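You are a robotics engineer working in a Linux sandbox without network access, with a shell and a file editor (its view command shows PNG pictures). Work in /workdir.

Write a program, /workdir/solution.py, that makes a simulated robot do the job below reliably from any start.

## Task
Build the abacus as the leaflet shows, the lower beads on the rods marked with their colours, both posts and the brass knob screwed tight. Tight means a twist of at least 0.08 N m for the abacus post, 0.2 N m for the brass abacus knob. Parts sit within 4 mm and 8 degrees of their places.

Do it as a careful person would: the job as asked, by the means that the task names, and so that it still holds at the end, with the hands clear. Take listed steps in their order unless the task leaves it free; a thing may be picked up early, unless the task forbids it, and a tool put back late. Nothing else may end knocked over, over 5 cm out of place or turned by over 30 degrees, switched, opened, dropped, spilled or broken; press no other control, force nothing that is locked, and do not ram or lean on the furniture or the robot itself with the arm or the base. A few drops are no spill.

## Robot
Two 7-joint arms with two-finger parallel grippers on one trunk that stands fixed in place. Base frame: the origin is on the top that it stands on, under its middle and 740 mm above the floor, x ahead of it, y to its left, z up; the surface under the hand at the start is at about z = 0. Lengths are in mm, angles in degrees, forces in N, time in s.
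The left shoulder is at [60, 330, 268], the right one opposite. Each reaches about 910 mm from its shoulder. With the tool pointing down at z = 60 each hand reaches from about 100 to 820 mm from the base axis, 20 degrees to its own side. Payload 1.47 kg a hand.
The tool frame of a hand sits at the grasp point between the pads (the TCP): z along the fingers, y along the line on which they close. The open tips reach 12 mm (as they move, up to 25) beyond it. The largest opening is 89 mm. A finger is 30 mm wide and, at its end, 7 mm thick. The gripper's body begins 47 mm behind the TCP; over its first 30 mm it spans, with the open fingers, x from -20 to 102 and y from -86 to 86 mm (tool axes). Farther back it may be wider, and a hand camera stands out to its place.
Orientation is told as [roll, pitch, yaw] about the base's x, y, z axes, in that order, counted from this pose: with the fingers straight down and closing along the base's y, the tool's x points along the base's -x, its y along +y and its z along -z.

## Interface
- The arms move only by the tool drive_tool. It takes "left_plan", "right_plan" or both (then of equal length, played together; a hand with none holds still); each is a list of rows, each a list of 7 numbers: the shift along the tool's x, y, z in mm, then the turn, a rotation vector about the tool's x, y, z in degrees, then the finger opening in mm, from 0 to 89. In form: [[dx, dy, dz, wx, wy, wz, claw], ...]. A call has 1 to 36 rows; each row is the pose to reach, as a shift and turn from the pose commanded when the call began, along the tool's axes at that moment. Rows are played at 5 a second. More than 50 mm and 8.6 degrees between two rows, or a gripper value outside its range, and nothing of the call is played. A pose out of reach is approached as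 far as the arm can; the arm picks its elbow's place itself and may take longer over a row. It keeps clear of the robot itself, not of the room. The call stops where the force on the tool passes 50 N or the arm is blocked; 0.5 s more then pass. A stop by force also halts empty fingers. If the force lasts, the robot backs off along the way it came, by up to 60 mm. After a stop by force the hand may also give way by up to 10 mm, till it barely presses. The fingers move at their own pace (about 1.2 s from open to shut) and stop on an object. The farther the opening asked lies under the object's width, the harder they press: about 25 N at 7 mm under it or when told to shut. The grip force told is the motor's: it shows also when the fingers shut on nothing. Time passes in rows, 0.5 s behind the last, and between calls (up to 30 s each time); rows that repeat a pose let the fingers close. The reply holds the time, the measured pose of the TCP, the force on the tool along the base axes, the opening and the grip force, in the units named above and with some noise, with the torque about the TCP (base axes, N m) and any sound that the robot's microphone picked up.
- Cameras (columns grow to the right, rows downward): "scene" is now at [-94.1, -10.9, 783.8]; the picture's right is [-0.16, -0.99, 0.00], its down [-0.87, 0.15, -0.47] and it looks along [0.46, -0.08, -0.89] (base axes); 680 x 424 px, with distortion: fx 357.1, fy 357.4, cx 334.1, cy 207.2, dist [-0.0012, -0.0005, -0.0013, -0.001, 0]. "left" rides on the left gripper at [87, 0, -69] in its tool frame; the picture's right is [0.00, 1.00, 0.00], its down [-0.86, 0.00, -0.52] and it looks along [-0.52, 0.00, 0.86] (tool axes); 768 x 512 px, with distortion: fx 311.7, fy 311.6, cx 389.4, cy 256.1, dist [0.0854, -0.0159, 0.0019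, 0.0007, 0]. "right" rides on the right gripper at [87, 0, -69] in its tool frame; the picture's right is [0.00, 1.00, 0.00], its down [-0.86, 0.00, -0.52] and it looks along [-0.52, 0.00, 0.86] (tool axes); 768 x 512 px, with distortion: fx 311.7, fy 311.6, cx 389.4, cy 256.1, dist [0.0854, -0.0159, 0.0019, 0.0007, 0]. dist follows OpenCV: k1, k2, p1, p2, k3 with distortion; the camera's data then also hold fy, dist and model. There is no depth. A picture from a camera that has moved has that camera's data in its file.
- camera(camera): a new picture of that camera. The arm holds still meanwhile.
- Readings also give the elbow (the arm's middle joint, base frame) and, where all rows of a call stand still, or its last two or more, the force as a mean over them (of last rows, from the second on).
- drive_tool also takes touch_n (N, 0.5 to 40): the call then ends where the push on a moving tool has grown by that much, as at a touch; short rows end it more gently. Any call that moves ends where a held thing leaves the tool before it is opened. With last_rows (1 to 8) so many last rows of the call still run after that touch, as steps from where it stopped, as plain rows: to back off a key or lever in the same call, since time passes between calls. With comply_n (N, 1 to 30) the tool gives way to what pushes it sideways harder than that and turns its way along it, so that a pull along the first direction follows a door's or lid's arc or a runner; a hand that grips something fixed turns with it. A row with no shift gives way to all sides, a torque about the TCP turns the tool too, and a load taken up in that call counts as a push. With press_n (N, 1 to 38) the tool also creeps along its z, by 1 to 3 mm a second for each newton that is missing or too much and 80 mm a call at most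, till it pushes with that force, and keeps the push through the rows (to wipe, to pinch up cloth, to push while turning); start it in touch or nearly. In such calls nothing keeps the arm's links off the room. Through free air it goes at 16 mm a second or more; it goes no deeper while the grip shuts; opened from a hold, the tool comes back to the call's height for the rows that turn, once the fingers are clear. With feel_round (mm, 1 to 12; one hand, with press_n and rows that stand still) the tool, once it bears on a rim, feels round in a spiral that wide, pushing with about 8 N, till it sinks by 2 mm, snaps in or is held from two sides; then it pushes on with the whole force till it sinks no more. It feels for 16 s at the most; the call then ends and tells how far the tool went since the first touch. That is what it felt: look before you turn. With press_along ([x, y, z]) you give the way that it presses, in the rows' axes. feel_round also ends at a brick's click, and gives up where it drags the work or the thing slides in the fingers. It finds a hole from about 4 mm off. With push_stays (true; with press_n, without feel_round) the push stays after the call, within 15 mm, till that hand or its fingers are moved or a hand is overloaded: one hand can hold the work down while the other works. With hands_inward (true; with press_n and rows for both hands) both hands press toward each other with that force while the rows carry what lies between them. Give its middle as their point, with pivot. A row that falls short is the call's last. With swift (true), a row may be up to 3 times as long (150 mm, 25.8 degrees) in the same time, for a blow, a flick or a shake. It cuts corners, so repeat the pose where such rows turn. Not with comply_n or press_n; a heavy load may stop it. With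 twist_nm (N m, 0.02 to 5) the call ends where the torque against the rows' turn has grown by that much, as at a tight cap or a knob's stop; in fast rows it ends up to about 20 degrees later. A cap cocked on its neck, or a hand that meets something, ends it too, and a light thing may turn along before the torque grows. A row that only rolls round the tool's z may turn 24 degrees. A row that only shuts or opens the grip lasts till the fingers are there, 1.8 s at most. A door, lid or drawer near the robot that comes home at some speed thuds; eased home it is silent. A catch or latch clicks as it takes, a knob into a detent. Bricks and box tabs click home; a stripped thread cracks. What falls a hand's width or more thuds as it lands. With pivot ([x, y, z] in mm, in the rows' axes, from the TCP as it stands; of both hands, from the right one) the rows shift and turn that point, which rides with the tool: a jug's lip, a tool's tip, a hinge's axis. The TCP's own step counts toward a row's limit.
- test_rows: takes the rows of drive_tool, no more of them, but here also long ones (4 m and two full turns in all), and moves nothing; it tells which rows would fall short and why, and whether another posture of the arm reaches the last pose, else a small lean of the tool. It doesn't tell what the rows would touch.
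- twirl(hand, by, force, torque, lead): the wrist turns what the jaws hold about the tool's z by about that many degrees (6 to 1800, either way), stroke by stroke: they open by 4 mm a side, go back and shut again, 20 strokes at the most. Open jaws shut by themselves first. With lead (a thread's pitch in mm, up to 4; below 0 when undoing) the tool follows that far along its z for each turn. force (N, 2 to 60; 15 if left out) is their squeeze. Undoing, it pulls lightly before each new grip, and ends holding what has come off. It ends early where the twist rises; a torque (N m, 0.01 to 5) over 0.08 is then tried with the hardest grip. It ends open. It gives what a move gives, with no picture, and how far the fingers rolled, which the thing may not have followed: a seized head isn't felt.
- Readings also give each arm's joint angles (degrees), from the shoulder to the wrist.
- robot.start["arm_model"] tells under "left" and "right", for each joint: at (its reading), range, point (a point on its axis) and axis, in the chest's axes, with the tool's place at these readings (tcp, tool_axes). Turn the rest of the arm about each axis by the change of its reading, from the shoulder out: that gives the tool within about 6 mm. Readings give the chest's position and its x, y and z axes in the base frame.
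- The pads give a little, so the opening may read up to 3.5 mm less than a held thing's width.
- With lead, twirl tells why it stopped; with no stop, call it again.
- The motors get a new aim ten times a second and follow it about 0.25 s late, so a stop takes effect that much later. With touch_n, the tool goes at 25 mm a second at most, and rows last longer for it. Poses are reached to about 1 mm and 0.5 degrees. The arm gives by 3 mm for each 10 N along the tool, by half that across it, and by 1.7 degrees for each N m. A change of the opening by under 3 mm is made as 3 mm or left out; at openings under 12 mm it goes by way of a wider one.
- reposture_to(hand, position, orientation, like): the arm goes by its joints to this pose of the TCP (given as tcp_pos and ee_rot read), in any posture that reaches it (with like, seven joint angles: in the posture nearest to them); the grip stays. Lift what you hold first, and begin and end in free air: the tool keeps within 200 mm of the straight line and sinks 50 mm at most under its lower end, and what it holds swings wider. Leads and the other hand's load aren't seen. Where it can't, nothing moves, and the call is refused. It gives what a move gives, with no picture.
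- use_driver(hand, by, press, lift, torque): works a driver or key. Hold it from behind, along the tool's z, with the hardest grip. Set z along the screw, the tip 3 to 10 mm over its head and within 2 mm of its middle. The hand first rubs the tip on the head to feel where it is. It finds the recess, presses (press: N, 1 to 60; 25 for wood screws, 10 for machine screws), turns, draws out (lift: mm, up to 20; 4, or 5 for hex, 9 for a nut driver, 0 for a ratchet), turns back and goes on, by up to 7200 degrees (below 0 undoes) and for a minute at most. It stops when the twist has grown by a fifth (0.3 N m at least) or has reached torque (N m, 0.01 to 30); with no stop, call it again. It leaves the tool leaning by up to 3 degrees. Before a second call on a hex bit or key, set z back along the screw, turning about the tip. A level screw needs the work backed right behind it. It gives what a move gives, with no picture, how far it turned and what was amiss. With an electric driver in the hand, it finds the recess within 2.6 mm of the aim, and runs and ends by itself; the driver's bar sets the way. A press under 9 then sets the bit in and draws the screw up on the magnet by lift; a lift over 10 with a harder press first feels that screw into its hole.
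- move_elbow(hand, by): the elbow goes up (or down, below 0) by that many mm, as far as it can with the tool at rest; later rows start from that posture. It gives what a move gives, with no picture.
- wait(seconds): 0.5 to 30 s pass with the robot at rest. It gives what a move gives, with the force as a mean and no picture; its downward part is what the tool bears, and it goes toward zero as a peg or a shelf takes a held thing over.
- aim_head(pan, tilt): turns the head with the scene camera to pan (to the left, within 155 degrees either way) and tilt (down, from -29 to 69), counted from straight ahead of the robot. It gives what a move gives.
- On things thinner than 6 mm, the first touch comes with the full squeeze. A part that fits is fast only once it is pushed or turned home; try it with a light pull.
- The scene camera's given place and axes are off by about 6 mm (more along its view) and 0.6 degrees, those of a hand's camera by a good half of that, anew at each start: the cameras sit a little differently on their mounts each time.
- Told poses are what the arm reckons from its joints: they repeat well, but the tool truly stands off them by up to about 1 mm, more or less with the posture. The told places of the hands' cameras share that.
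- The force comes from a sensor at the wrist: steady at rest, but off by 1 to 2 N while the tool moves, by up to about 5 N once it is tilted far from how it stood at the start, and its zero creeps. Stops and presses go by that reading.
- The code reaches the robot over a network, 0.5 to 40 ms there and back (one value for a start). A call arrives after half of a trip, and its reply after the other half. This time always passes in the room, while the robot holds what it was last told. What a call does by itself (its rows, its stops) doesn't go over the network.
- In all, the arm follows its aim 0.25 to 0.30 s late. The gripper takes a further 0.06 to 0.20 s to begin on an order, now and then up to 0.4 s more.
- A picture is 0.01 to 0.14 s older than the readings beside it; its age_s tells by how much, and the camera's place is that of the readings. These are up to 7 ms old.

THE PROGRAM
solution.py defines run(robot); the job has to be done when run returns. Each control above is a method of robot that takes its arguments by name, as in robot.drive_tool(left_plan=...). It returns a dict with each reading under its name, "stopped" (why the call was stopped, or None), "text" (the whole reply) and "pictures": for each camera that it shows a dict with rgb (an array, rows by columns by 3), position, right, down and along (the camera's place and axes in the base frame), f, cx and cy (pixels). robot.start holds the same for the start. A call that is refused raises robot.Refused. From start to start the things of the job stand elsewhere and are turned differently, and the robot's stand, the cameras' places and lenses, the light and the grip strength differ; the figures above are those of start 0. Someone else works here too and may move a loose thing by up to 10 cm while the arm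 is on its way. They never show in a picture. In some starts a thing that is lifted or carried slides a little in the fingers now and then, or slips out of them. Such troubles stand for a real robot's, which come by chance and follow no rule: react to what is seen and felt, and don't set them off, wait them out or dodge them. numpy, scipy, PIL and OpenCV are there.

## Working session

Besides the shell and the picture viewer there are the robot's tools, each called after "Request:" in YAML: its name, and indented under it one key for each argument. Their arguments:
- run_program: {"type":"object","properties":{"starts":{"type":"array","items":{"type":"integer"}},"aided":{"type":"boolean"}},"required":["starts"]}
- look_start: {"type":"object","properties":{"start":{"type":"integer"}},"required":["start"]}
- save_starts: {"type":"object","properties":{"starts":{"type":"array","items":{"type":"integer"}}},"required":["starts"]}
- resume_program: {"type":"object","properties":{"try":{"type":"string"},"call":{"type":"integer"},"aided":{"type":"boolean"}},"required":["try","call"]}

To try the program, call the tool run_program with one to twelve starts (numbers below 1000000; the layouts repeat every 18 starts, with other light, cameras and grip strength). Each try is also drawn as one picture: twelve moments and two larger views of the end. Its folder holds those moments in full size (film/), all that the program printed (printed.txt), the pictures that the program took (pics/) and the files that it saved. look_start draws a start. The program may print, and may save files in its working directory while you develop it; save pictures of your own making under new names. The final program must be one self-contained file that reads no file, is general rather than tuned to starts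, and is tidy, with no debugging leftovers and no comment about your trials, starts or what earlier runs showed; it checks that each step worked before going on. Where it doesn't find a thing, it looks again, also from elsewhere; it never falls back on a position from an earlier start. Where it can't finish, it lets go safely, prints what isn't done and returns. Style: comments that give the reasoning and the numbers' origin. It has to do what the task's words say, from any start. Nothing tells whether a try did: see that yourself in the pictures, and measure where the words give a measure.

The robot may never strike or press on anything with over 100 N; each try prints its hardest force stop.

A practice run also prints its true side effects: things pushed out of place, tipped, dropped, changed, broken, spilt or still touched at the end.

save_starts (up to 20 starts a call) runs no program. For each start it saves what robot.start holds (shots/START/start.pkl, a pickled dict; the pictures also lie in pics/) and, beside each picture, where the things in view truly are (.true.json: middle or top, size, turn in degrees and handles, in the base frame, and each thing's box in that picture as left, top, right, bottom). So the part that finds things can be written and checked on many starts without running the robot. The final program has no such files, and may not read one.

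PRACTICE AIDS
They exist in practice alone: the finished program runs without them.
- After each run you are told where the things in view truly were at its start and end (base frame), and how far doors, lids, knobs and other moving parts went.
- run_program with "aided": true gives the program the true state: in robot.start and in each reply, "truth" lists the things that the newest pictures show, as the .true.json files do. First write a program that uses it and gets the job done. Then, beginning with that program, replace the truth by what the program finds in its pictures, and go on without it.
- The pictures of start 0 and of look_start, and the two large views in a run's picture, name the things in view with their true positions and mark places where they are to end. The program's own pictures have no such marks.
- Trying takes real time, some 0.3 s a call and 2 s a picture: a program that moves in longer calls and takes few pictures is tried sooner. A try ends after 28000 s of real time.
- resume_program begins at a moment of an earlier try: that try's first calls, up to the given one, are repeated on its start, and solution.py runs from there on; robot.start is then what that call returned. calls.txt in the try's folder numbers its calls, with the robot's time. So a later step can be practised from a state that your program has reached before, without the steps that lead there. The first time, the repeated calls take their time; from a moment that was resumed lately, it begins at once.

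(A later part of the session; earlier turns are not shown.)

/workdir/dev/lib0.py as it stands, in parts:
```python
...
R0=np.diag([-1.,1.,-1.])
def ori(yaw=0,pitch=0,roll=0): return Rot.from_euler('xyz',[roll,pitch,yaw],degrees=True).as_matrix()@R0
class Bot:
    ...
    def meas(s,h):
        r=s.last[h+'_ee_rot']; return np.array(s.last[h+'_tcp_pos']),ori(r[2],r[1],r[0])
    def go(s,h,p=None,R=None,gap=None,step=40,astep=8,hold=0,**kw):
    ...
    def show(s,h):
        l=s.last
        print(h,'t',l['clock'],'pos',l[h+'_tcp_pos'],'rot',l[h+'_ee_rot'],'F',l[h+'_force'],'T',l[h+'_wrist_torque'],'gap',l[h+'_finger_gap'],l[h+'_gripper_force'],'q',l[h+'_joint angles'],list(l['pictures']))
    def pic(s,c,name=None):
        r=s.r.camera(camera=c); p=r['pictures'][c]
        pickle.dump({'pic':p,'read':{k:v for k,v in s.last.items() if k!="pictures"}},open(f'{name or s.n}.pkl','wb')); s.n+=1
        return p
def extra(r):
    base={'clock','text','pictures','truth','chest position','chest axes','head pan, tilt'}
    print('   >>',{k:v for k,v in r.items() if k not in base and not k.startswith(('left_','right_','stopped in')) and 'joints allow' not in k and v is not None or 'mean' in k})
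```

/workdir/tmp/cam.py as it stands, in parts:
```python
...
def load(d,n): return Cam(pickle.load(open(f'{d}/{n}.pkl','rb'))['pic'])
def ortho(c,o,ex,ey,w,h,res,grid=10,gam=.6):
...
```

View /workdir/tmp/a.png

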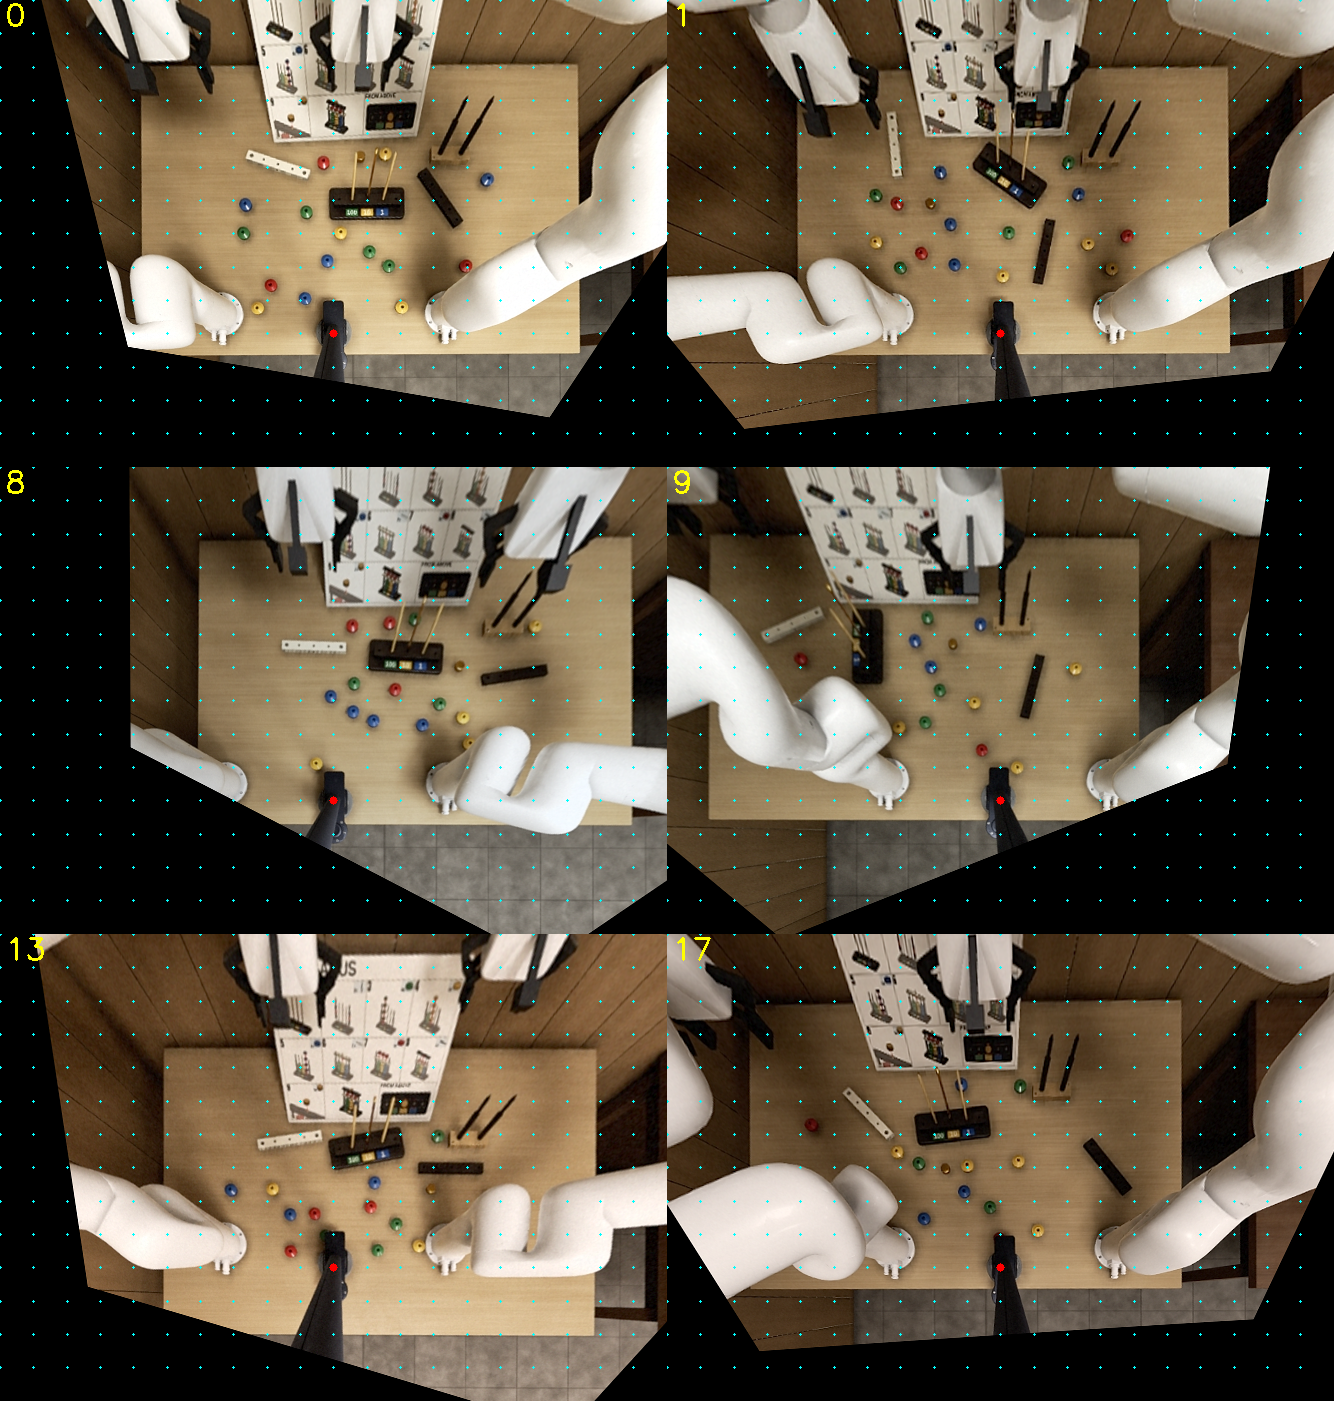

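```bash
cd /workdir; cat > dev/kin.py <<'E'
class Kin:
    def __init__(s,m,chest):
        s.at=np.array(m['at']); s.range=np.array(m['range']); s.point=np.array(m['point'])+chest
        a=np.array(m['axis']); s.axis=a/np.linalg.norm(a,axis=1)[:,None]
        s.tcp=np.array(m['tcp'])+chest; u,_,v=np.linalg.svd(np.array(m['tool_axes']).T); s.R=u@v
    def fk(s,q):
        q=np.atleast_2d(q); n=len(q); R=np.tile(np.eye(3),(n,1,1)); t=np.zeros((n,3)); P=[];A=[]
        for j in range(7):
            P.append(R@s.point[j]+t); A.append(R@s.axis[j])
            r=Rot.from_rotvec(np.radians(q[:,j]-s.at[j])[:,None]*s.axis[j]).as_matrix()
            R=R@r; t=P[-1]-R@s.point[j]
        return R@s.tcp+t,R@s.R,np.stack(P,1),np.stack(A,1)
    def ik(s,p,R,q0,it=40):
        q=np.array(np.atleast_2d(q0),float)
        for k in range(it):
            t,Rt,P,A=s.fk(q)
            e=np.concatenate([(p-t)/300,Rot.from_matrix(R@Rt.transpose(0,2,1)).as_rotvec()],1)
            J=np.concatenate([np.cross(A,t[:,None]-P)/300,A],2).transpose(0,2,1); J[:,:,2]=0
            dq=(J.transpose(0,2,1)@np.linalg.solve(J@J.transpose(0,2,1)+1e-3*np.eye(6),e[...,None]))[...,0]
            q+=np.degrees(dq/np.maximum(1,np.abs(dq).max(1,keepdims=True)/.5))
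        q[:,6]=(q[:,6]+180)%360-180
        return q,np.abs(e).max(1)
def rpy(R): return [float(x) for x in Rot.from_matrix(R@R0).as_euler('xyz',degrees=True)]
E
cd tmp; cat ../dev/lib0.py ../dev/kin.py > k.py; python3 - <<'E'
from k import *
np.set_printoptions(precision=1,suppress=True,linewidth=150)
s=pickle.load(open('../shots/0/start.pkl','rb'))
K={h:Kin(s['arm_model'][h],np.array(s['chest position'])) for h in('left','right')}
for h in K:
    t,R,P,A=K[h].fk(np.zeros(7)); print(h,t,rpy(R[0]));print(P[0].T);print(A[0].T)
for h,q in (('left',[153.2, -22.0, -117.2, 143.7, -38.9, 32.0, -111.4]),('left',[104.3, -31.0, -54.3, 129.1, -26.0, 72.2, -117.3]),('right',[-81.2, -61.1, 87.7, 149.3, 72.4, 66.8, 98.4]),('right',[103.9, -13.6, -98.3, 124.2, -16.5, 54.9, -165.2]),('right',[44.6, -3.7, -41.1, 114.7, -2.5, 68.1, -175.7]),('right',[-37.1, -76.1, 49.4, 136.0, 50.8, 95.7, 175.2])):
    t,R,P,A=K[h].fk(q); print(h,t,np.array(rpy(R[0])),'elbow',P[0,3],'wrist',P[0,4])
k=K['right']
for z in (26,120,270):
  for r in (120,150,200,300,450,600,700):
    q,e=k.ik(np.array([60+r,-330,z]),ori(180),[0,0,0,120,0,60,0]); t,R,P,A=k.fk(q); print(z,r,q,e.round(3),P[0,3]-[60,-330,0],P[0,4]-[60,-330,0])
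E
```

```text
left [[ -40.9  329.9 1150.3]] [-179.9929267012774, 0.004851447001002918, 0.0006080756970228425]
[[  60.    60.    60.   112.5   35.1   35.1  -40.9]
 [ 329.9  329.9  329.9  329.9  329.8  329.8  329.8]
 [ 268.   268.   561.   561.   903.5  903.5 1000.5]]
[[ 0. -0. -0. -0. -0. -0. -0.]
 [ 0.  1.  0.  1.  0.  1.  0.]
 [-1.  0. -1.  0. -1.  0. -1.]]
right [[ -41.  -330.2 1150.4]] [-179.99751897750807, -0.0054716583037191634, -0.006705441452159056]
[[  60.    60.    59.9  112.5   35.    35.   -41. ]
 [-330.1 -330.1 -330.1 -330.2 -330.1 -330.1 -330.1]
 [ 268.   268.   561.1  561.1  903.6  903.6 1000.6]]
[[ 0. -0. -0.  0. -0.  0. -0.]
 [ 0.  1.  0.  1. -0.  1. -0.]
 [ 1.  0.  1.  0.  1.  0.  1.]]
left [[356.   78.4  25. ]] [ 0.   0.1 -0. ] elbow [198.9 347.8 530.7] wrist [328.6 149.  271.9]
left [[355.3  79.4 248.9]] [ 0.1  0.1 -0.1] elbow [132.1 440.2 534.9] wrist [321.  146.8 495.9]
right [[ 396.8 -313.1   49.6]] [ 0.2  0.1 34.2] elbow [ 72.8 -69.5 411.4] wrist [ 346.1 -257.8  296.7]
right [[ 520.1 -309.4  168.4]] [ 0.  -0.   0.2] elbow [ 128.8 -391.8  551. ] wrist [ 446.5 -329.2  415.1]
right [[ 520.6 -309.9  260.4]] [ 0.1 -0.   0.2] elbow [  98.9 -340.3  563. ] wrist [ 444.8 -316.4  507.2]
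right [[300.5 -98.1 280.4]] [ 0.1 -9.8  1. ] elbow [-136.3 -131.7  371.5] wrist [183.9 -94.2 510.8]
26 120 [[   0.1 -107.2    0.   202.9   -0.    85.1    0.1]] [0.] [-295.5   -0.4  231.6] [ 53.   -0.  274.5]
26 150 [[  0.  -55.1   0.  193.8  -0.   41.4   0.1]] [0.] [-210.4   -0.3  478.7] [ 74.1  -0.  272.8]
26 200 [[  0.  -27.4   0.  182.9  -0.   24.5   0. ]] [0.] [-88.5  -0.2 552.3] [124.1  -0.  272.8]
26 300 [[  0.   -4.7   0.  163.6  -0.   21.1   0. ]] [0.] [ 28.4  -0.1 564.4] [224.1   0.  272.8]
26 450 [[  0.   17.3   0.  133.   -0.   29.6   0. ]] [0.] [137.4  -0.1 532.2] [374.1   0.  272.8]
26 600 [[ 0.  39.6  0.  95.4 -0.  45.   0. ]] [0.] [227.2  -0.1 460.4] [524.1   0.  272.8]
26 700 [[ 0.  62.1  0.  54.8  0.  63.1  0. ]] [0.] [283.6  -0.1 358.6] [624.1   0.  272.8]
120 120 [[  0.1 -97.    0.  186.2  -0.   90.8   0.1]] [0.] [-297.3   -0.5  284.4] [ 44.1  -0.  366.8]
120 150 [[  0.  -78.6   0.  183.1  -0.   75.5   0.1]] [0.] [-276.9   -0.4  377.4] [ 74.1  -0.  366.8]
120 200 [[  0.  -54.4   0.  176.2  -0.   58.3   0. ]] [0.] [-207.9   -0.3  481.1] [124.1  -0.  366.8]
120 300 [[  0.  -23.9   0.  159.5  -0.   44.4   0. ]] [0.] [-71.   -0.2 557.1] [224.1   0.  366.8]
120 450 [[  0.    5.    0.  130.2  -0.   44.8   0. ]] [0.] [ 77.9  -0.1 555.4] [374.1   0.  366.8]
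120 600 [[ 0.  31.   0.  92.6 -0.  56.4  0. ]] [0.] [196.   -0.1 492.1] [524.1   0.  366.8]
120 700 [[ 0.  56.6  0.  49.3  0.  74.2  0. ]] [0.] [273.4  -0.1 385.8] [624.1   0.  366.8]
270 120 [[  0.1 -78.9   0.  158.   -0.  100.9   0.1]] [0.] [-277.5   -0.5  375.8] [ 44.1  -0.  516.8]
270 150 [[  0.1 -71.3   0.  156.6  -0.   94.7   0.1]] [0.] [-260.9   -0.4  411.4] [ 74.1  -0.  516.8]
270 200 [[  0.  -58.7   0.  153.   -0.   85.7   0. ]] [0.] [-223.2   -0.3  465. ] [124.1  -0.  516.8]
270 300 [[  0.  -35.3   0.  141.4  -0.   73.9   0. ]] [0.] [-126.4   -0.2  537.5] [224.1   0.  516.8]
270 450 [[  0.   -5.1   0.  115.7  -0.   69.4   0. ]] [0.] [ 26.2  -0.1 564.6] [374.1   0.  516.8]
270 600 [[ 0.  25.4  0.  76.3 -0.  78.3  0. ]] [0.] [173.   -0.1 510.3] [524.1   0.  516.8]
270 700 [[  0.   67.6   0.    5.4   0.  106.6   0. ]] [0.1] [290.9  -0.1 331.3] [595.8   0.  505.6]
```

```bash
cd /workdir; cat > dev/e5.py <<'E'
def run(robot):
    b=Bot(robot); s=robot.start; T0=time.time(); print('start at',T0)
    K={h:Kin(s['arm_model'][h],np.array(s['chest position'])) for h in('left','right')}
    def toq(h,q):
        t,R,P,A=K[h].fk(q); c=b.last['clock']; q0=np.array(b.last[h+'_joint angles']); t0=time.time()
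        try: r=robot.reposture_to(hand=h,position=[float(x) for x in t[0]],orientation=rpy(R[0]),like=[float(x) for x in q])
        except robot.Refused as e: print('REF',e); return False
        b.last=r; b.cmd[h]=(t[0],R[0]); print('repost',np.round(q,1),'maxdq',np.abs(q-q0).max().round(),'dt',round(r['clock']-c,1),'real',round(time.time()-t0,1),'tgt',t[0].round(1)); b.show(h); extra(r); return True
    def top(h,p,R):
        sg=1 if h=='right' else -1
        q,e=K[h].ik(np.array(p,float),R,[sg*np.degrees(np.arctan2(p[1]+sg*330,p[0]-60)),0,0,120,0,60,0]); return toq(h,q[0])
    toq('left',np.array([10,-25,0,85,0,130,0.])); toq('right',np.array([10,-25,0,85,0,130,0.]))
    for pan,tilt,n in((20,62,'sl'),(-20,62,'sr')):
        b.last=robot.aim_head(pan=pan,tilt=tilt); b.pic('scene',n)
    b.pic('left','pl'); b.pic('right','pr')
    if abs(s['head pan, tilt'][0]+27.3)<.2:
        for pan,tilt,n in((70,10,'rl'),(150,20,'rb'),(-130,20,'rb2'),(-60,15,'rr')):
            b.last=robot.aim_head(pan=pan,tilt=tilt); b.pic('scene',n)
        b.last=robot.aim_head(pan=0,tilt=62)
        top('right',[230,-20,330],ori(200,-40)); b.pic('right','mast_a')
        top('left',[200,-150,300],ori(-100,-35)); b.pic('left','base_r')
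        toq('left',np.array([10,-25,0,85,0,130,0.]))
        for yaw in (180,120,60):
            top('right',[330,-450,250],ori(yaw)); b.go('right',[330,-450,60]); print(b.last['right_elbow']); b.go('right',[330,-450,250]); print(b.last['right_elbow'])
    print('end at',time.time(),time.time()-T0)
E
cat dev/lib0.py dev/kin.py dev/e5.py > solution.py
```

```text
(no output)
```

Request:
run_program:
  starts: [8,9,13]

```text
start 8: the program ran to its end; ended at 42 s after 31 calls; force stops 0; side effects: none; picture: runs/007_start8/film.png
truly, at the start (base frame, mm): toy abacus base middle [436.0, -206.0, 103.0], turned -94.0 degrees; green abacus bead middle [547.0, -232.0, 10.0], turned 116.0 degrees; green abacus bead middle [295.0, -306.0, 10.0], turned 138.0 degrees; green abacus bead middle [204.0, -461.0, 10.0], turned 103.0 degrees; green abacus bead middle [357.0, -53.0, 10.0], turned 96.0 degrees; yellow abacus bead middle [523.0, -586.0, 10.0], turned -21.0 degrees; yellow abacus bead middle [254.0, -374.0, 10.0], turned 34.0 degrees; yellow abacus bead middle [178.0, -392.0, 10.0], turned 135.0 degrees; yellow abacus bead middle [118.0, 58.0, 10.0], turned -67.0 degrees; blue abacus bead middle [273.0, -50.0, 10.0], turned -98.0 degrees; blue abacus bead middle [233.0, -255.0, 10.0], turned 175.0 degrees; blue abacus bead middle [319.0, 16.0, 10.0], turned 171.0 degrees; blue abacus bead middle [246.0, -110.0, 10.0], turned -6.0 degrees; red abacus bead middle [338.0, -175.0, 10.0], turned 30.0 degrees; red abacus bead middle [528.0, -47.0, 10.0], turned -5.0 degrees; red abacus bead middle [537.0, -158.0, 10.0], turned 153.0 degrees
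truly, at the end (base frame, mm): toy abacus base middle [436.0, -206.0, 103.0], turned -94.0 degrees; green abacus bead middle [547.0, -232.0, 10.0], turned 116.0 degrees; green abacus bead middle [295.0, -306.0, 10.0], turned 138.0 degrees; green abacus bead middle [204.0, -461.0, 10.0], turned 103.0 degrees; green abacus bead middle [357.0, -53.0, 10.0], turned 96.0 degrees; yellow abacus bead middle [523.0, -586.0, 10.0], turned -21.0 degrees; yellow abacus bead middle [254.0, -374.0, 10.0], turned 34.0 degrees; yellow abacus bead middle [178.0, -392.0, 10.0], turned 135.0 degrees; yellow abacus bead middle [118.0, 58.0, 10.0], turned -67.0 degrees; blue abacus bead middle [273.0, -50.0, 10.0], turned -98.0 degrees; blue abacus bead middle [233.0, -255.0, 10.0], turned 175.0 degrees; blue abacus bead middle [319.0, 16.0, 10.0], turned 171.0 degrees; blue abacus bead middle [246.0, -110.0, 10.0], turned -6.0 degrees; red abacus bead middle [338.0, -175.0, 10.0], turned 30.0 degrees; red abacus bead middle [528.0, -47.0, 10.0], turned -5.0 degrees; red abacus bead middle [537.0, -158.0, 10.0], turned 153.0 degrees

right t 24.4 pos [230.7, -20.8, 330.5] rot [-0.2, -40.0, -160.1] F [-0.2, -0.6, 0.2] T [0.08, -0.04, -0.05] gap 88.8 0.0 q [40.2, 3.5, 7.4, 98.6, 18.8, 113.3, 29.9] []
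   >> {}
REF it found no way there; nothing moved
repost [ 10. -25.   0.  85.   0. 130.   0.] maxdq 1.0 dt 0.8 real 0.6 tgt [270.5 293.  537.9]
left t 25.2 pos [270.7, 293.0, 537.7] rot [0.2, -9.9, 169.9] F [-0.2, -0.2, 0.3] T [0.02, -0.02, 0.0] gap 88.8 0.1 q [9.0, -25.1, 0.4, 85.1, 0.3, 129.9, -0.6] []
   >> {}
repost [-24.  -36.    0.  145.1   0.   70.8 -24. ] maxdq 64.0 dt 2.9 real 2.6 tgt [ 330. -450.  250.]
right t 28.1 pos [330.3, -449.8, 249.6] rot [-0.1, 0.1, 179.9] F [-0.1, 0.1, 0.1] T [-0.02, -0.02, 0.0] gap 88.8 0.1 q [-23.2, -36.0, -0.6, 145.2, -0.3, 70.7, -23.6] []
   >> {}
right t 29.6 pos [330.0, -449.7, 60.2] rot [-0.1, -0.1, 179.8] F [-0.3, 0.1, 0.1] T [-0.02, -0.03, 0.01] gap 88.8 0.0 q [-22.4, -13.7, -1.7, 163.8, -0.7, 30.1, -23.2] []
[42.0, -324.1, 565.0]
right t 31.4 pos [330.2, -448.9, 249.9] rot [0.0, 0.1, 180.0] F [-0.2, -0.1, 0.0] T [0.02, -0.02, -0.01] gap 88.8 0.0 q [-23.0, -36.1, -0.6, 145.3, -0.3, 70.7, -23.4] []
[-59.9, -279.8, 536.0]
repost [-24.  -36.    0.  145.1   0.   70.8  36. ] maxdq 59.0 dt 1.9 real 1.8 tgt [ 330. -450.  250.]
right t 33.3 pos [329.8, -449.7, 249.3] rot [-0.1, -0.1, 119.8] F [-0.1, -0.1, 0.1] T [0.03, -0.02, 0.01] gap 88.8 0.1 q [-23.9, -35.9, -0.1, 145.2, 0.1, 70.8, 36.2] []
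   >> {}
right t 34.8 pos [330.3, -449.9, 60.7] rot [0.0, -0.1, 119.9] F [0.1, -0.1, 0.2] T [0.03, 0.01, -0.01] gap 88.8 0.0 q [-23.7, -13.8, -0.3, 163.7, 0.1, 30.2, 36.1] []
[42.9, -322.8, 565.0]
right t 36.5 pos [329.8, -449.1, 249.7] rot [-0.1, 0.0, 119.9] F [-0.2, 0.0, 0.0] T [0.0, -0.01, 0.02] gap 88.8 0.1 q [-23.6, -36.1, -0.3, 145.2, 0.0, 70.8, 36.3] []
[-59.1, -278.1, 535.9]
repost [-24.  -36.    0.  145.1   0.   70.8  96. ] maxdq 60.0 dt 2.0 real 1.5 tgt [ 330. -450.  250.]
right t 38.5 pos [329.9, -449.5, 249.5] rot [0.0, -0.3, 60.0] F [-0.1, -0.1, 0.0] T [0.02, -0.02, -0.01] gap 88.8 0.0 q [-24.7, -36.0, 0.5, 145.2, 0.6, 70.7, 95.6] []
   >> {}
right t 40.0 pos [330.4, -449.9, 60.5] rot [0.2, 0.0, 60.0] F [-0.2, 0.0, -0.1] T [0.0, -0.04, 0.01] gap 88.8 0.0 q [-25.3, -13.6, 1.5, 163.5, 0.7, 30.3, 95.6] []
[44.0, -321.0, 564.8]
right t 41.7 pos [329.8, -449.1, 249.8] rot [0.0, 0.0, 60.1] F [-0.2, 0.0, 0.1] T [-0.01, -0.01, 0.0] gap 88.8 0.0 q [-25.6, -36.1, 1.4, 145.2, 0.9, 70.9, 95.2] []
[-57.0, -273.2, 536.1]
end at 1798292643.5793343 51.07778859138489

start 9: the program ran to its end; ended at 10 s after 8 calls; force stops 0; side effects: none; picture: runs/007_start9/film.png
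truly, at the start (base frame, mm): toy abacus base middle [457.0, 389.0, 103.0], turned 180.0 degrees; green abacus bead middle [544.0, 211.0, 10.0], turned -62.0 degrees; green abacus bead middle [230.0, 217.0, 10.0], turned -163.0 degrees; green abacus bead middle [327.0, 174.0, 10.0], turned 90.0 degrees; green abacus bead middle [308.0, 512.0, 10.0], turned 116.0 degrees; yellow abacus bead middle [393.0, -232.0, 10.0], turned 169.0 degrees; yellow abacus bead middle [96.0, -57.0, 10.0], turned 31.0 degrees; yellow abacus bead middle [289.0, 70.0, 10.0], turned -68.0 degrees; yellow abacus bead middle [215.0, 294.0, 10.0], turned -127.0 degrees; blue abacus bead middle [525.0, 53.0, 10.0], turned -1.0 degrees; blue abacus bead middle [474.0, 248.0, 10.0], turned 86.0 degrees; blue abacus bead middle [396.0, 201.0, 10.0], turned -9.0 degrees; red abacus bead middle [148.0, 48.0, 10.0], turned -23.0 degrees; red abacus bead middle [418.0, 588.0, 10.0], turned 157.0 degrees; white abacus beam middle [522.0, 613.0, 6.0], turned 115.0 degrees; black abacus rail middle [341.0, -103.0, 7.0], turned -14.0 degrees
truly, at the end (base frame, mm): toy abacus base middle [457.0, 389.0, 103.0], turned 180.0 degrees; green abacus bead middle [544.0, 211.0, 10.0], turned -62.0 degrees; green abacus bead middle [230.0, 217.0, 10.0], turned -163.0 degrees; green abacus bead middle [327.0, 174.0, 10.0], turned 90.0 degrees; green abacus bead middle [308.0, 512.0, 10.0], turned 116.0 degrees; yellow abacus bead middle [393.0, -232.0, 10.0], turned 169.0 degrees; yellow abacus bead middle [96.0, -57.0, 10.0], turned 31.0 degrees; yellow abacus bead middle [289.0, 70.0, 10.0], turned -68.0 degrees; yellow abacus bead middle [215.0, 294.0, 10.0], turned -127.0 degrees; blue abacus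 bead middle [133.0, 412.0, 10.0], turned 97.0 degrees; blue abacus bead middle [525.0, 53.0, 10.0], turned -1.0 degrees; blue abacus bead middle [474.0, 248.0, 10.0], turned 86.0 degrees; blue abacus bead middle [396.0, 201.0, 10.0], turned -9.0 degrees; red abacus bead middle [148.0, 48.0, 10.0], turned -23.0 degrees; red abacus bead middle [418.0, 588.0, 10.0], turned 157.0 degrees; red abacus bead middle [225.0, 557.0, 10.0], turned 144.0 degrees
start at 1798292593.1428597
repost [ 10. -25.   0.  85.   0. 130.   0.] maxdq 153.0 dt 3.8 real 3.8 tgt [270.3 293.  537.7]
left t 3.8 pos [270.4, 292.8, 538.0] rot [-0.2, -10.0, 170.1] F [0.1, 0.2, 0.0] T [-0.02, 0.03, 0.01] gap 88.7 0.1 q [9.6, -25.0, 0.3, 85.0, 0.0, 130.0, 0.0] []
   >> {}
repost [ 10. -25.   0.  85.   0. 130.   0.] maxdq 130.0 dt 3.2 real 3.4 tgt [ 270.2 -292.9  537.8]
right t 7.0 pos [270.2, -293.5, 538.0] rot [0.1, -9.9, -169.9] F [0.0, -0.1, -0.2] T [0.02, 0.01, 0.0] gap 88.7 0.0 q [8.7, -25.1, 0.7, 85.1, 0.1, 129.9, -0.7] []
   >> {}
end at 1798292608.3791246 15.236264944076538

start 13: the program ran to its end; ended at 10 s after 8 calls; force stops 0; side effects: none; picture: runs/007_start13/film.png
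truly, at the start (base frame, mm): toy abacus base middle [344.0, -90.0, 103.0], turned -80.0 degrees; green abacus bead middle [120.0, -180.0, 10.0], turned 81.0 degrees; green abacus bead middle [42.0, -125.0, 10.0], turned -60.0 degrees; green abacus bead middle [380.0, -302.0, 10.0], turned 179.0 degrees; green abacus bead middle [85.0, 30.0, 10.0], turned 123.0 degrees; yellow abacus bead middle [55.0, -247.0, 10.0], turned 58.0 degrees; yellow abacus bead middle [222.0, 187.0, 10.0], turned 13.0 degrees; blue abacus bead middle [147.0, 135.0, 10.0], turned -14.0 degrees; blue abacus bead middle [219.0, 311.0, 10.0], turned -133.0 degrees; blue abacus bead middle [242.0, -115.0, 10.0], turned -171.0 degrees; red abacus bead middle [170.0, -104.0, 10.0], turned -137.0 degrees; red abacus bead middle [38.0, 133.0, 10.0], turned 126.0 degrees; red abacus bead middle [150.0, 62.0, 10.0], turned 153.0 degrees; white abacus beam middle [369.0, 137.0, 6.0], turned 98.0 degrees; black abacus rail middle [287.0, -341.0, 7.0], turned -90.0 degrees; abacus post middle [370.0, -360.0, 94.0], turned -90.0 degrees
truly, at the end (base frame, mm): toy abacus base middle [344.0, -90.0, 103.0], turned -80.0 degrees; green abacus bead middle [120.0, -180.0, 10.0], turned 81.0 degrees; green abacus bead middle [42.0, -125.0, 10.0], turned -60.0 degrees; green abacus bead middle [380.0, -302.0, 10.0], turned 179.0 degrees; green abacus bead middle [85.0, 30.0, 10.0], turned 123.0 degrees; yellow abacus bead middle [201.0, -454.0, 10.0], turned 30.0 degrees; yellow abacus bead middle [55.0, -247.0, 10.0], turned 58.0 degrees; yellow abacus bead middle [186.0, -552.0, 10.0], turned -31.0 degrees; yellow abacus bead middle [222.0, 187.0, 10.0], turned 13.0 degrees; blue abacus bead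 middle [147.0, 135.0, 10.0], turned -14.0 degrees; blue abacus bead middle [85.0, -466.0, 10.0], turned -17.0 degrees; blue abacus bead middle [219.0, 311.0, 10.0], turned -133.0 degrees; blue abacus bead middle [242.0, -115.0, 10.0], turned -171.0 degrees; red abacus bead middle [170.0, -104.0, 10.0], turned -137.0 degrees; red abacus bead middle [38.0, 133.0, 10.0], turned 126.0 degrees; red abacus bead middle [150.0, 62.0, 10.0], turned 153.0 degrees
start at 1798292594.27826
repost [ 10. -25.   0.  85.   0. 130.   0.] maxdq 141.0 dt 3.6 real 4.1 tgt [270.3 292.9 537.9]
left t 3.6 pos [270.5, 293.4, 538.2] rot [-0.1, -10.0, 170.1] F [0.3, 0.1, -0.2] T [0.0, 0.04, 0.01] gap 89.0 0.1 q [9.3, -25.0, 0.4, 84.9, 0.0, 130.0, -0.2] []
   >> {}
repost [ 10. -25.   0.  85.   0. 130.   0.] maxdq 138.0 dt 3.4 real 3.7 tgt [ 270.4 -293.   537.8]
right t 7.0 pos [270.4, -292.6, 537.1] rot [0.1, -10.0, -170.2] F [-0.5, 0.0, 0.1] T [-0.01, -0.07, 0.0] gap 89.0 0.0 q [9.8, -25.1, 0.2, 85.2, 0.1, 129.9, 0.2] []
   >> {}
end at 1798292609.7054958 15.427236080169678
```

```bash
cd /workdir; ls runs; for d in runs/00[789]*; do grep -E "start at|end at" $d/printed.txt; done; sed 's/ F \[.*q \[/ q [/; s/.left_mean force.: \[[^]]*\], //' runs/*_start8/printed.txt | grep -v ">>" | cut -c1-200
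```

```text
002_start1
003_start0
004_start0
005_start0
006_start0
007_start13
007_start8
007_start9
start at 1798292594.27826
end at 1798292609.7054958 15.427236080169678
start at 1798292592.5015461
end at 1798292643.5793343 51.07778859138489
start at 1798292593.1428597
end at 1798292608.3791246 15.236264944076538
start at 1798292592.5015461
repost [ 10. -25.   0.  85.   0. 130.   0.] maxdq 139.0 dt 3.5 real 3.4 tgt [270.5 293.  537.9]
left t 3.5 pos [270.5, 293.3, 537.7] rot [0.2, -9.9, 170.0] q [9.0, -25.1, 0.4, 85.1, 0.3, 129.8, -0.5] []
repost [ 10. -25.   0.  85.   0. 130.   0.] maxdq 142.0 dt 3.5 real 3.1 tgt [ 270.6 -292.7  537.9]
right t 7.0 pos [271.0, -293.3, 537.8] rot [-0.1, -10.0, -170.3] q [11.8, -24.9, -1.2, 85.0, -0.3, 130.0, 0.9] []
repost [ 47.6   3.5   0.   98.5  19.  113.4  29.6] maxdq 36.0 dt 2.3 real 2.1 tgt [230. -20. 330.]
right t 24.4 pos [230.7, -20.8, 330.5] rot [-0.2, -40.0, -160.1] q [40.2, 3.5, 7.4, 98.6, 18.8, 113.3, 29.9] []
REF it found no way there; nothing moved
repost [ 10. -25.   0.  85.   0. 130.   0.] maxdq 1.0 dt 0.8 real 0.6 tgt [270.5 293.  537.9]
left t 25.2 pos [270.7, 293.0, 537.7] rot [0.2, -9.9, 169.9] q [9.0, -25.1, 0.4, 85.1, 0.3, 129.9, -0.6] []
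repost [-24.  -36.    0.  145.1   0.   70.8 -24. ] maxdq 64.0 dt 2.9 real 2.6 tgt [ 330. -450.  250.]
right t 28.1 pos [330.3, -449.8, 249.6] rot [-0.1, 0.1, 179.9] q [-23.2, -36.0, -0.6, 145.2, -0.3, 70.7, -23.6] []
right t 29.6 pos [330.0, -449.7, 60.2] rot [-0.1, -0.1, 179.8] q [-22.4, -13.7, -1.7, 163.8, -0.7, 30.1, -23.2] []
[42.0, -324.1, 565.0]
right t 31.4 pos [330.2, -448.9, 249.9] rot [0.0, 0.1, 180.0] q [-23.0, -36.1, -0.6, 145.3, -0.3, 70.7, -23.4] []
[-59.9, -279.8, 536.0]
repost [-24.  -36.    0.  145.1   0.   70.8  36. ] maxdq 59.0 dt 1.9 real 1.8 tgt [ 330. -450.  250.]
right t 33.3 pos [329.8, -449.7, 249.3] rot [-0.1, -0.1, 119.8] q [-23.9, -35.9, -0.1, 145.2, 0.1, 70.8, 36.2] []
right t 34.8 pos [330.3, -449.9, 60.7] rot [0.0, -0.1, 119.9] q [-23.7, -13.8, -0.3, 163.7, 0.1, 30.2, 36.1] []
[42.9, -322.8, 565.0]
right t 36.5 pos [329.8, -449.1, 249.7] rot [-0.1, 0.0, 119.9] q [-23.6, -36.1, -0.3, 145.2, 0.0, 70.8, 36.3] []
[-59.1, -278.1, 535.9]
repost [-24.  -36.    0.  145.1   0.   70.8  96. ] maxdq 60.0 dt 2.0 real 1.5 tgt [ 330. -450.  250.]
right t 38.5 pos [329.9, -449.5, 249.5] rot [0.0, -0.3, 60.0] q [-24.7, -36.0, 0.5, 145.2, 0.6, 70.7, 95.6] []
right t 40.0 pos [330.4, -449.9, 60.5] rot [0.2, 0.0, 60.0] q [-25.3, -13.6, 1.5, 163.5, 0.7, 30.3, 95.6] []
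[44.0, -321.0, 564.8]
right t 41.7 pos [329.8, -449.1, 249.8] rot [0.0, 0.0, 60.1] q [-25.6, -36.1, 1.4, 145.2, 0.9, 70.9, 95.2] []
[-57.0, -273.2, 536.1]
end at 1798292643.5793343 51.07778859138489
```

```bash
cd /workdir; python3 - <<'E'
import pickle,cv2,numpy as np
def L(d,n,s=(768,480)): 
    im=cv2.resize(pickle.load(open(f'runs/{d}/{n}.pkl','rb'))['pic']['rgb'][:,:,::-1],s); cv2.putText(im,d[4:]+n,(5,20),0,.6,(0,255,255),2); return im
a='007_start8';b='007_start13'
r=[np.hstack([L(a,n,(384,240)) for n in('rl','rb','rb2','rr')]),np.hstack([L(a,'mast_a'),L(b,'pr')]),np.hstack([L(b,'sl'),L(b,'sr')])]
cv2.imwrite('tmp/a.png',np.vstack(r))
E
```

```text
(no output)
```

View /workdir/tmp/a.png

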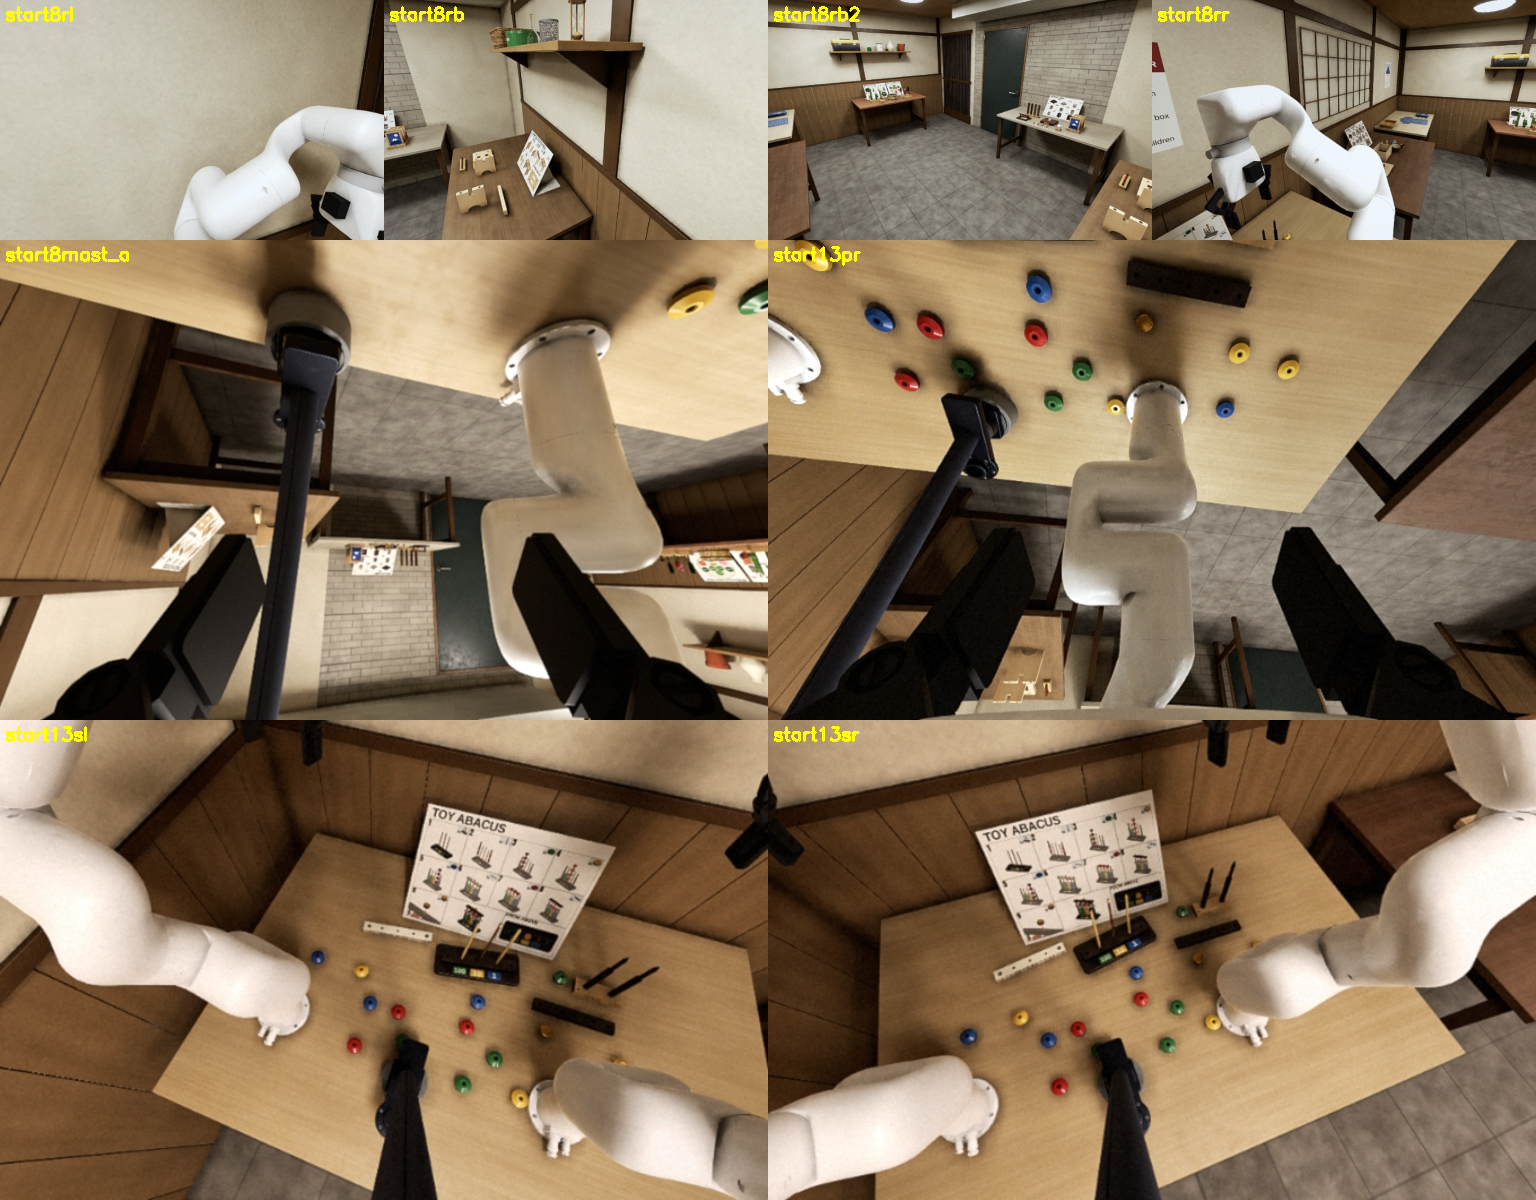

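```bash
cd /workdir/tmp; python3 - <<'E'
from cam import *
a='../runs/007_start8';b='../runs/007_start13'
def lab(im,t): cv2.putText(im,t,(5,20),0,.6,(0,255,255),2); return im
r1=[lab(ortho(load(a,'mast_a'),[60,150,600],[0,-1,0],[0,0,-1],600,600,1.2,grid=50),'x=60 y150..-450'),
    lab(ortho(load(b,'pl'),[0,630,600],[0,-1,0],[0,0,-1],600,600,1.2,grid=50),'pl x=0 y630..30'),
    lab(ortho(load(b,'pr'),[0,-30,600],[0,-1,0],[0,0,-1],600,600,1.2,grid=50),'pr x=0 y-30..-630')]
r2=[lab(ortho(load(b,'pl'),[-150,0,250],[1,0,0],[0,0,-1],300,300,.6,grid=25),'pl y=0 x-150..150 z250..-50'),
    lab(ortho(load(b,'pr'),[-150,0,250],[1,0,0],[0,0,-1],300,300,.6,grid=25),'pr y=0'),
    lab(ortho(load(a,'mast_a'),[50,150,250],[0,-1,0],[0,0,-1],300,300,.6,grid=25),'x=50')]
cv2.imwrite('a.png',np.vstack([np.hstack(r1),np.hstack(r2)]))
E
```

```text
(no output)
```

View /workdir/tmp/a.png

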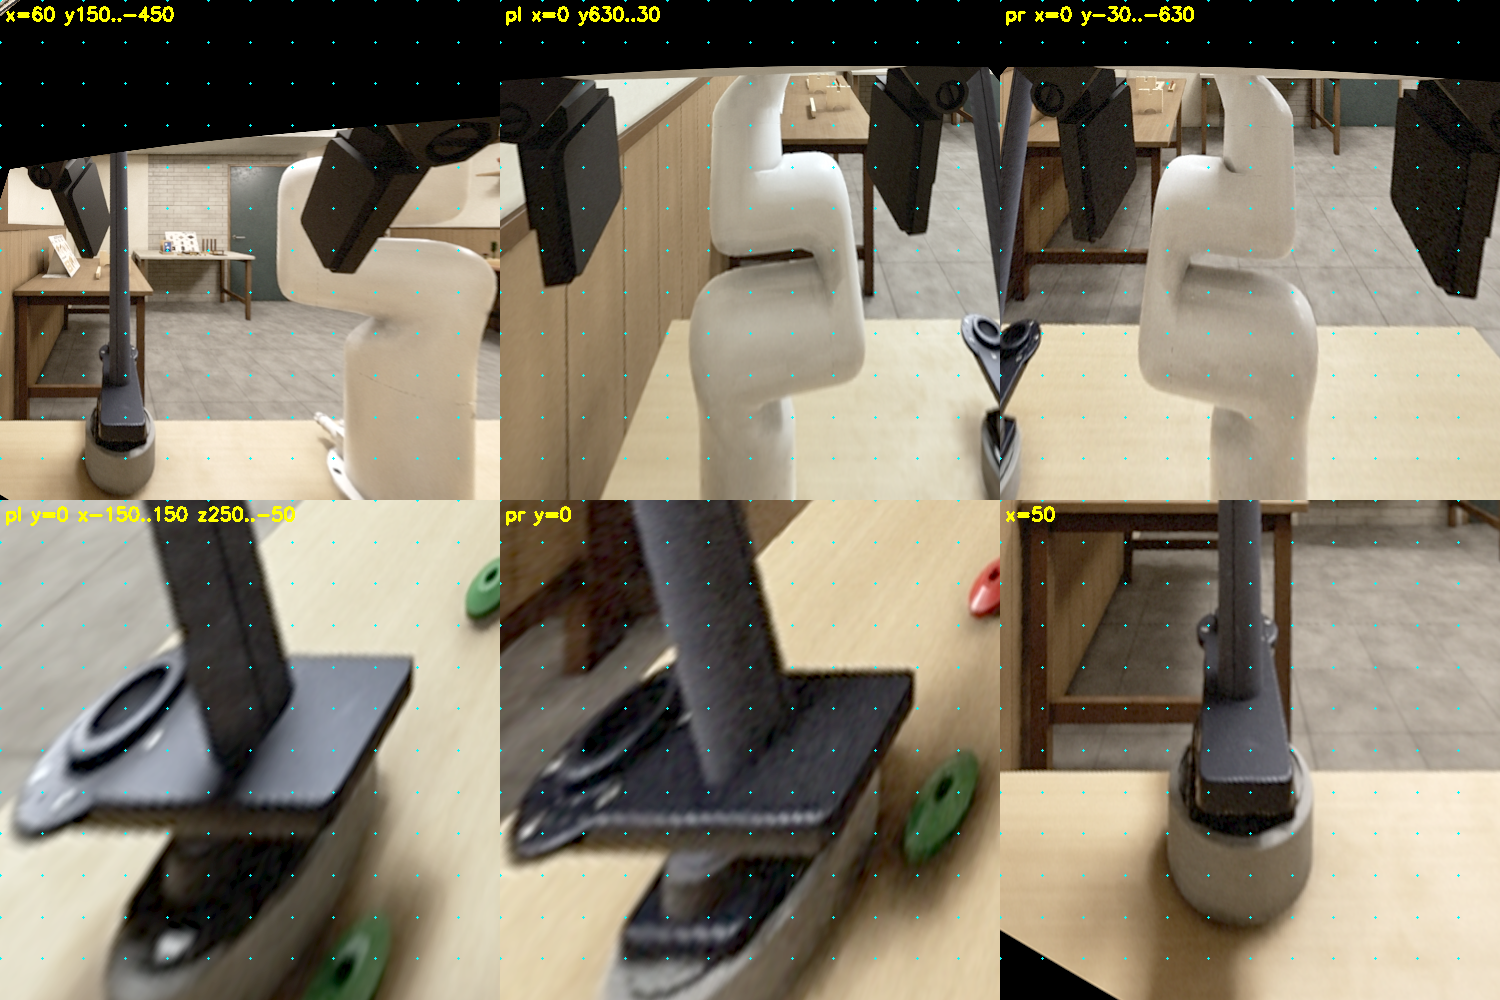

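```bash
cd /workdir
cat > dev/e6.py <<'E'
import sys
def run(robot):
    sys.stdout=open('log.txt','w')
    b=Bot(robot); s=robot.start
    K={h:Kin(s['arm_model'][h],np.array(s['chest position'])) for h in('left','right')}
    def toq(h,q):
        t,R,P,A=K[h].fk(q)
        r=robot.reposture_to(hand=h,position=[float(x) for x in t[0]],orientation=rpy(R[0]),like=[float(x) for x in q])
        b.last=r; b.cmd[h]=(t[0],R[0]); b.show(h)
    def sol(h,p,R):
        sg=1 if h=='right' else -1
        q,e=K[h].ik(np.array(p,float),R,[sg*np.degrees(np.arctan2(p[1]+sg*330,p[0]-60)),0,0,120,0,60,0]); return q[0]
    def top(h,p,R): toq(h,sol(h,p,R))
    def settle(h,p,n=2):
        for i in range(n):
            e=np.array(p)-b.meas(h)[0]; print('settle',e.round(1)); b.go(h,b.cmd[h][0]+e)
    def rows(h,rr,**kw):
        r=robot.drive_tool(**{h+'_plan':[[float(x) for x in q] for q in rr]},**kw); b.last=r; b.show(h); extra(r); return r
    def screw(h,w,lead,torque,n,push):
        for i in range(n):
            r=rows(h,[[0,0,push,0,0,0,0]])
            r=rows(h,[[0,0,0,0,0,23.5*k,0] for k in range(1,13)],twist_nm=torque)
            if r['stopped']:
                for j in range(3):
                    r=rows(h,[[0,0,0,0,0,0,0]]*3)
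                for j in range(4):
                    r=rows(h,[[0,0,0,0,0,2*k,0] for k in range(1,4)])
                rows(h,[[0,0,0,0,0,0,w+9]]); return
            rows(h,[[0,0,0,0,0,0,w+9]])
            rows(h,[[0,0,0,0,0,-23.5*k,w+9] for k in range(1,13)])
            rows(h,[[0,0,0,0,0,0,0]])
    def yaw_for(p,q7): return np.degrees(np.arctan2(p[1]+330,p[0]-60))+180-q7
    h='right'
    if abs(s['pictures']['scene']['f']-357.1)<.1:
        top('right',[380,-30,420],ori(90))
        R=ori(-90,-59); top('left',np.array([380,290,500])-R@np.array([87,0,-69.]),R)
        b.go(h,gap=36); b.pic('left','side36')
        top('right',[380,-30,420],ori(180))
        for g in (89,50,36,10):
            b.go(h,gap=g); b.pic('left',f'front{g}')
        top('right',[380,-30,420],ori(270)); b.pic('left','side10')
    toq('left',np.array([0,-10,0,35,0,40,0.]))
    for src,dst in (((520,-310),(380,-179)),((520,-370),(380,-17))):
        top(h,[*src,260],ori(yaw_for(src,-100))); b.go(h,[*src,168],gap=30); settle(h,[*src,168]); b.go(h,gap=0)
        b.go(h,[*src,200],step=8); b.go(h,[*src,390]); top(h,[*dst,390],ori(yaw_for(dst,-141))); b.go(h,[*dst,196]); settle(h,[*dst,196])
        extra(b.go(h,b.cmd[h][0]-[0,0,16],step=2,touch_n=3))
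        screw(h,10,1,0.1,8,0.8)
        b.cmd[h]=b.meas(h); b.gap[h]=19; b.go(h,[*dst,270])
    top(h,[397,-314,260],ori(214)); b.go(h,[397,-314,50],gap=50); b.go(h,[397,-314,27],step=8); settle(h,[397,-314,27],1)
    b.go(h,gap=0); b.go(h,[397,-314,270]); top(h,[380,-98,270],ori(270)); b.go(h,[380,-98,240]); settle(h,[380,-98,240])
    extra(b.go(h,b.cmd[h][0]-[0,0,40],step=3,touch_n=5)); b.go(h,gap=40); b.go(h,[380,-98,270])
    kn=(516.6,-79.7)
    top(h,[*kn,270],ori(0)); b.go(h,[*kn,100],gap=45); b.pic(h,'knob_100'); b.go(h,[*kn,27],step=15); settle(h,[*kn,27],1); b.pic(h,'knob_pre')
    b.go(h,gap=0); b.pic(h,'knob_grip'); b.go(h,[*kn,270]); top(h,[380,-98,270],ori(yaw_for((380,-98),-141))); b.go(h,[380,-98,243]); settle(h,[380,-98,243]); b.pic(h,'knob_over')
    extra(b.go(h,b.cmd[h][0]-[0,0,25],step=2,touch_n=3)); b.pic(h,'knob_touch')
    screw(h,b.last['right_finger_gap'],1,0.25,14,0.8); b.pic(h,'knob_done')
    b.cmd[h]=b.meas(h); b.gap[h]=40; b.go(h,[380,-98,270]); top(h,[310,-98,260],ori(5,-20)); b.pic(h,'end')
    sys.stdout.flush()
E
cat dev/lib0.py dev/kin.py dev/e6.py > solution.py
```

```text
(no output)
```

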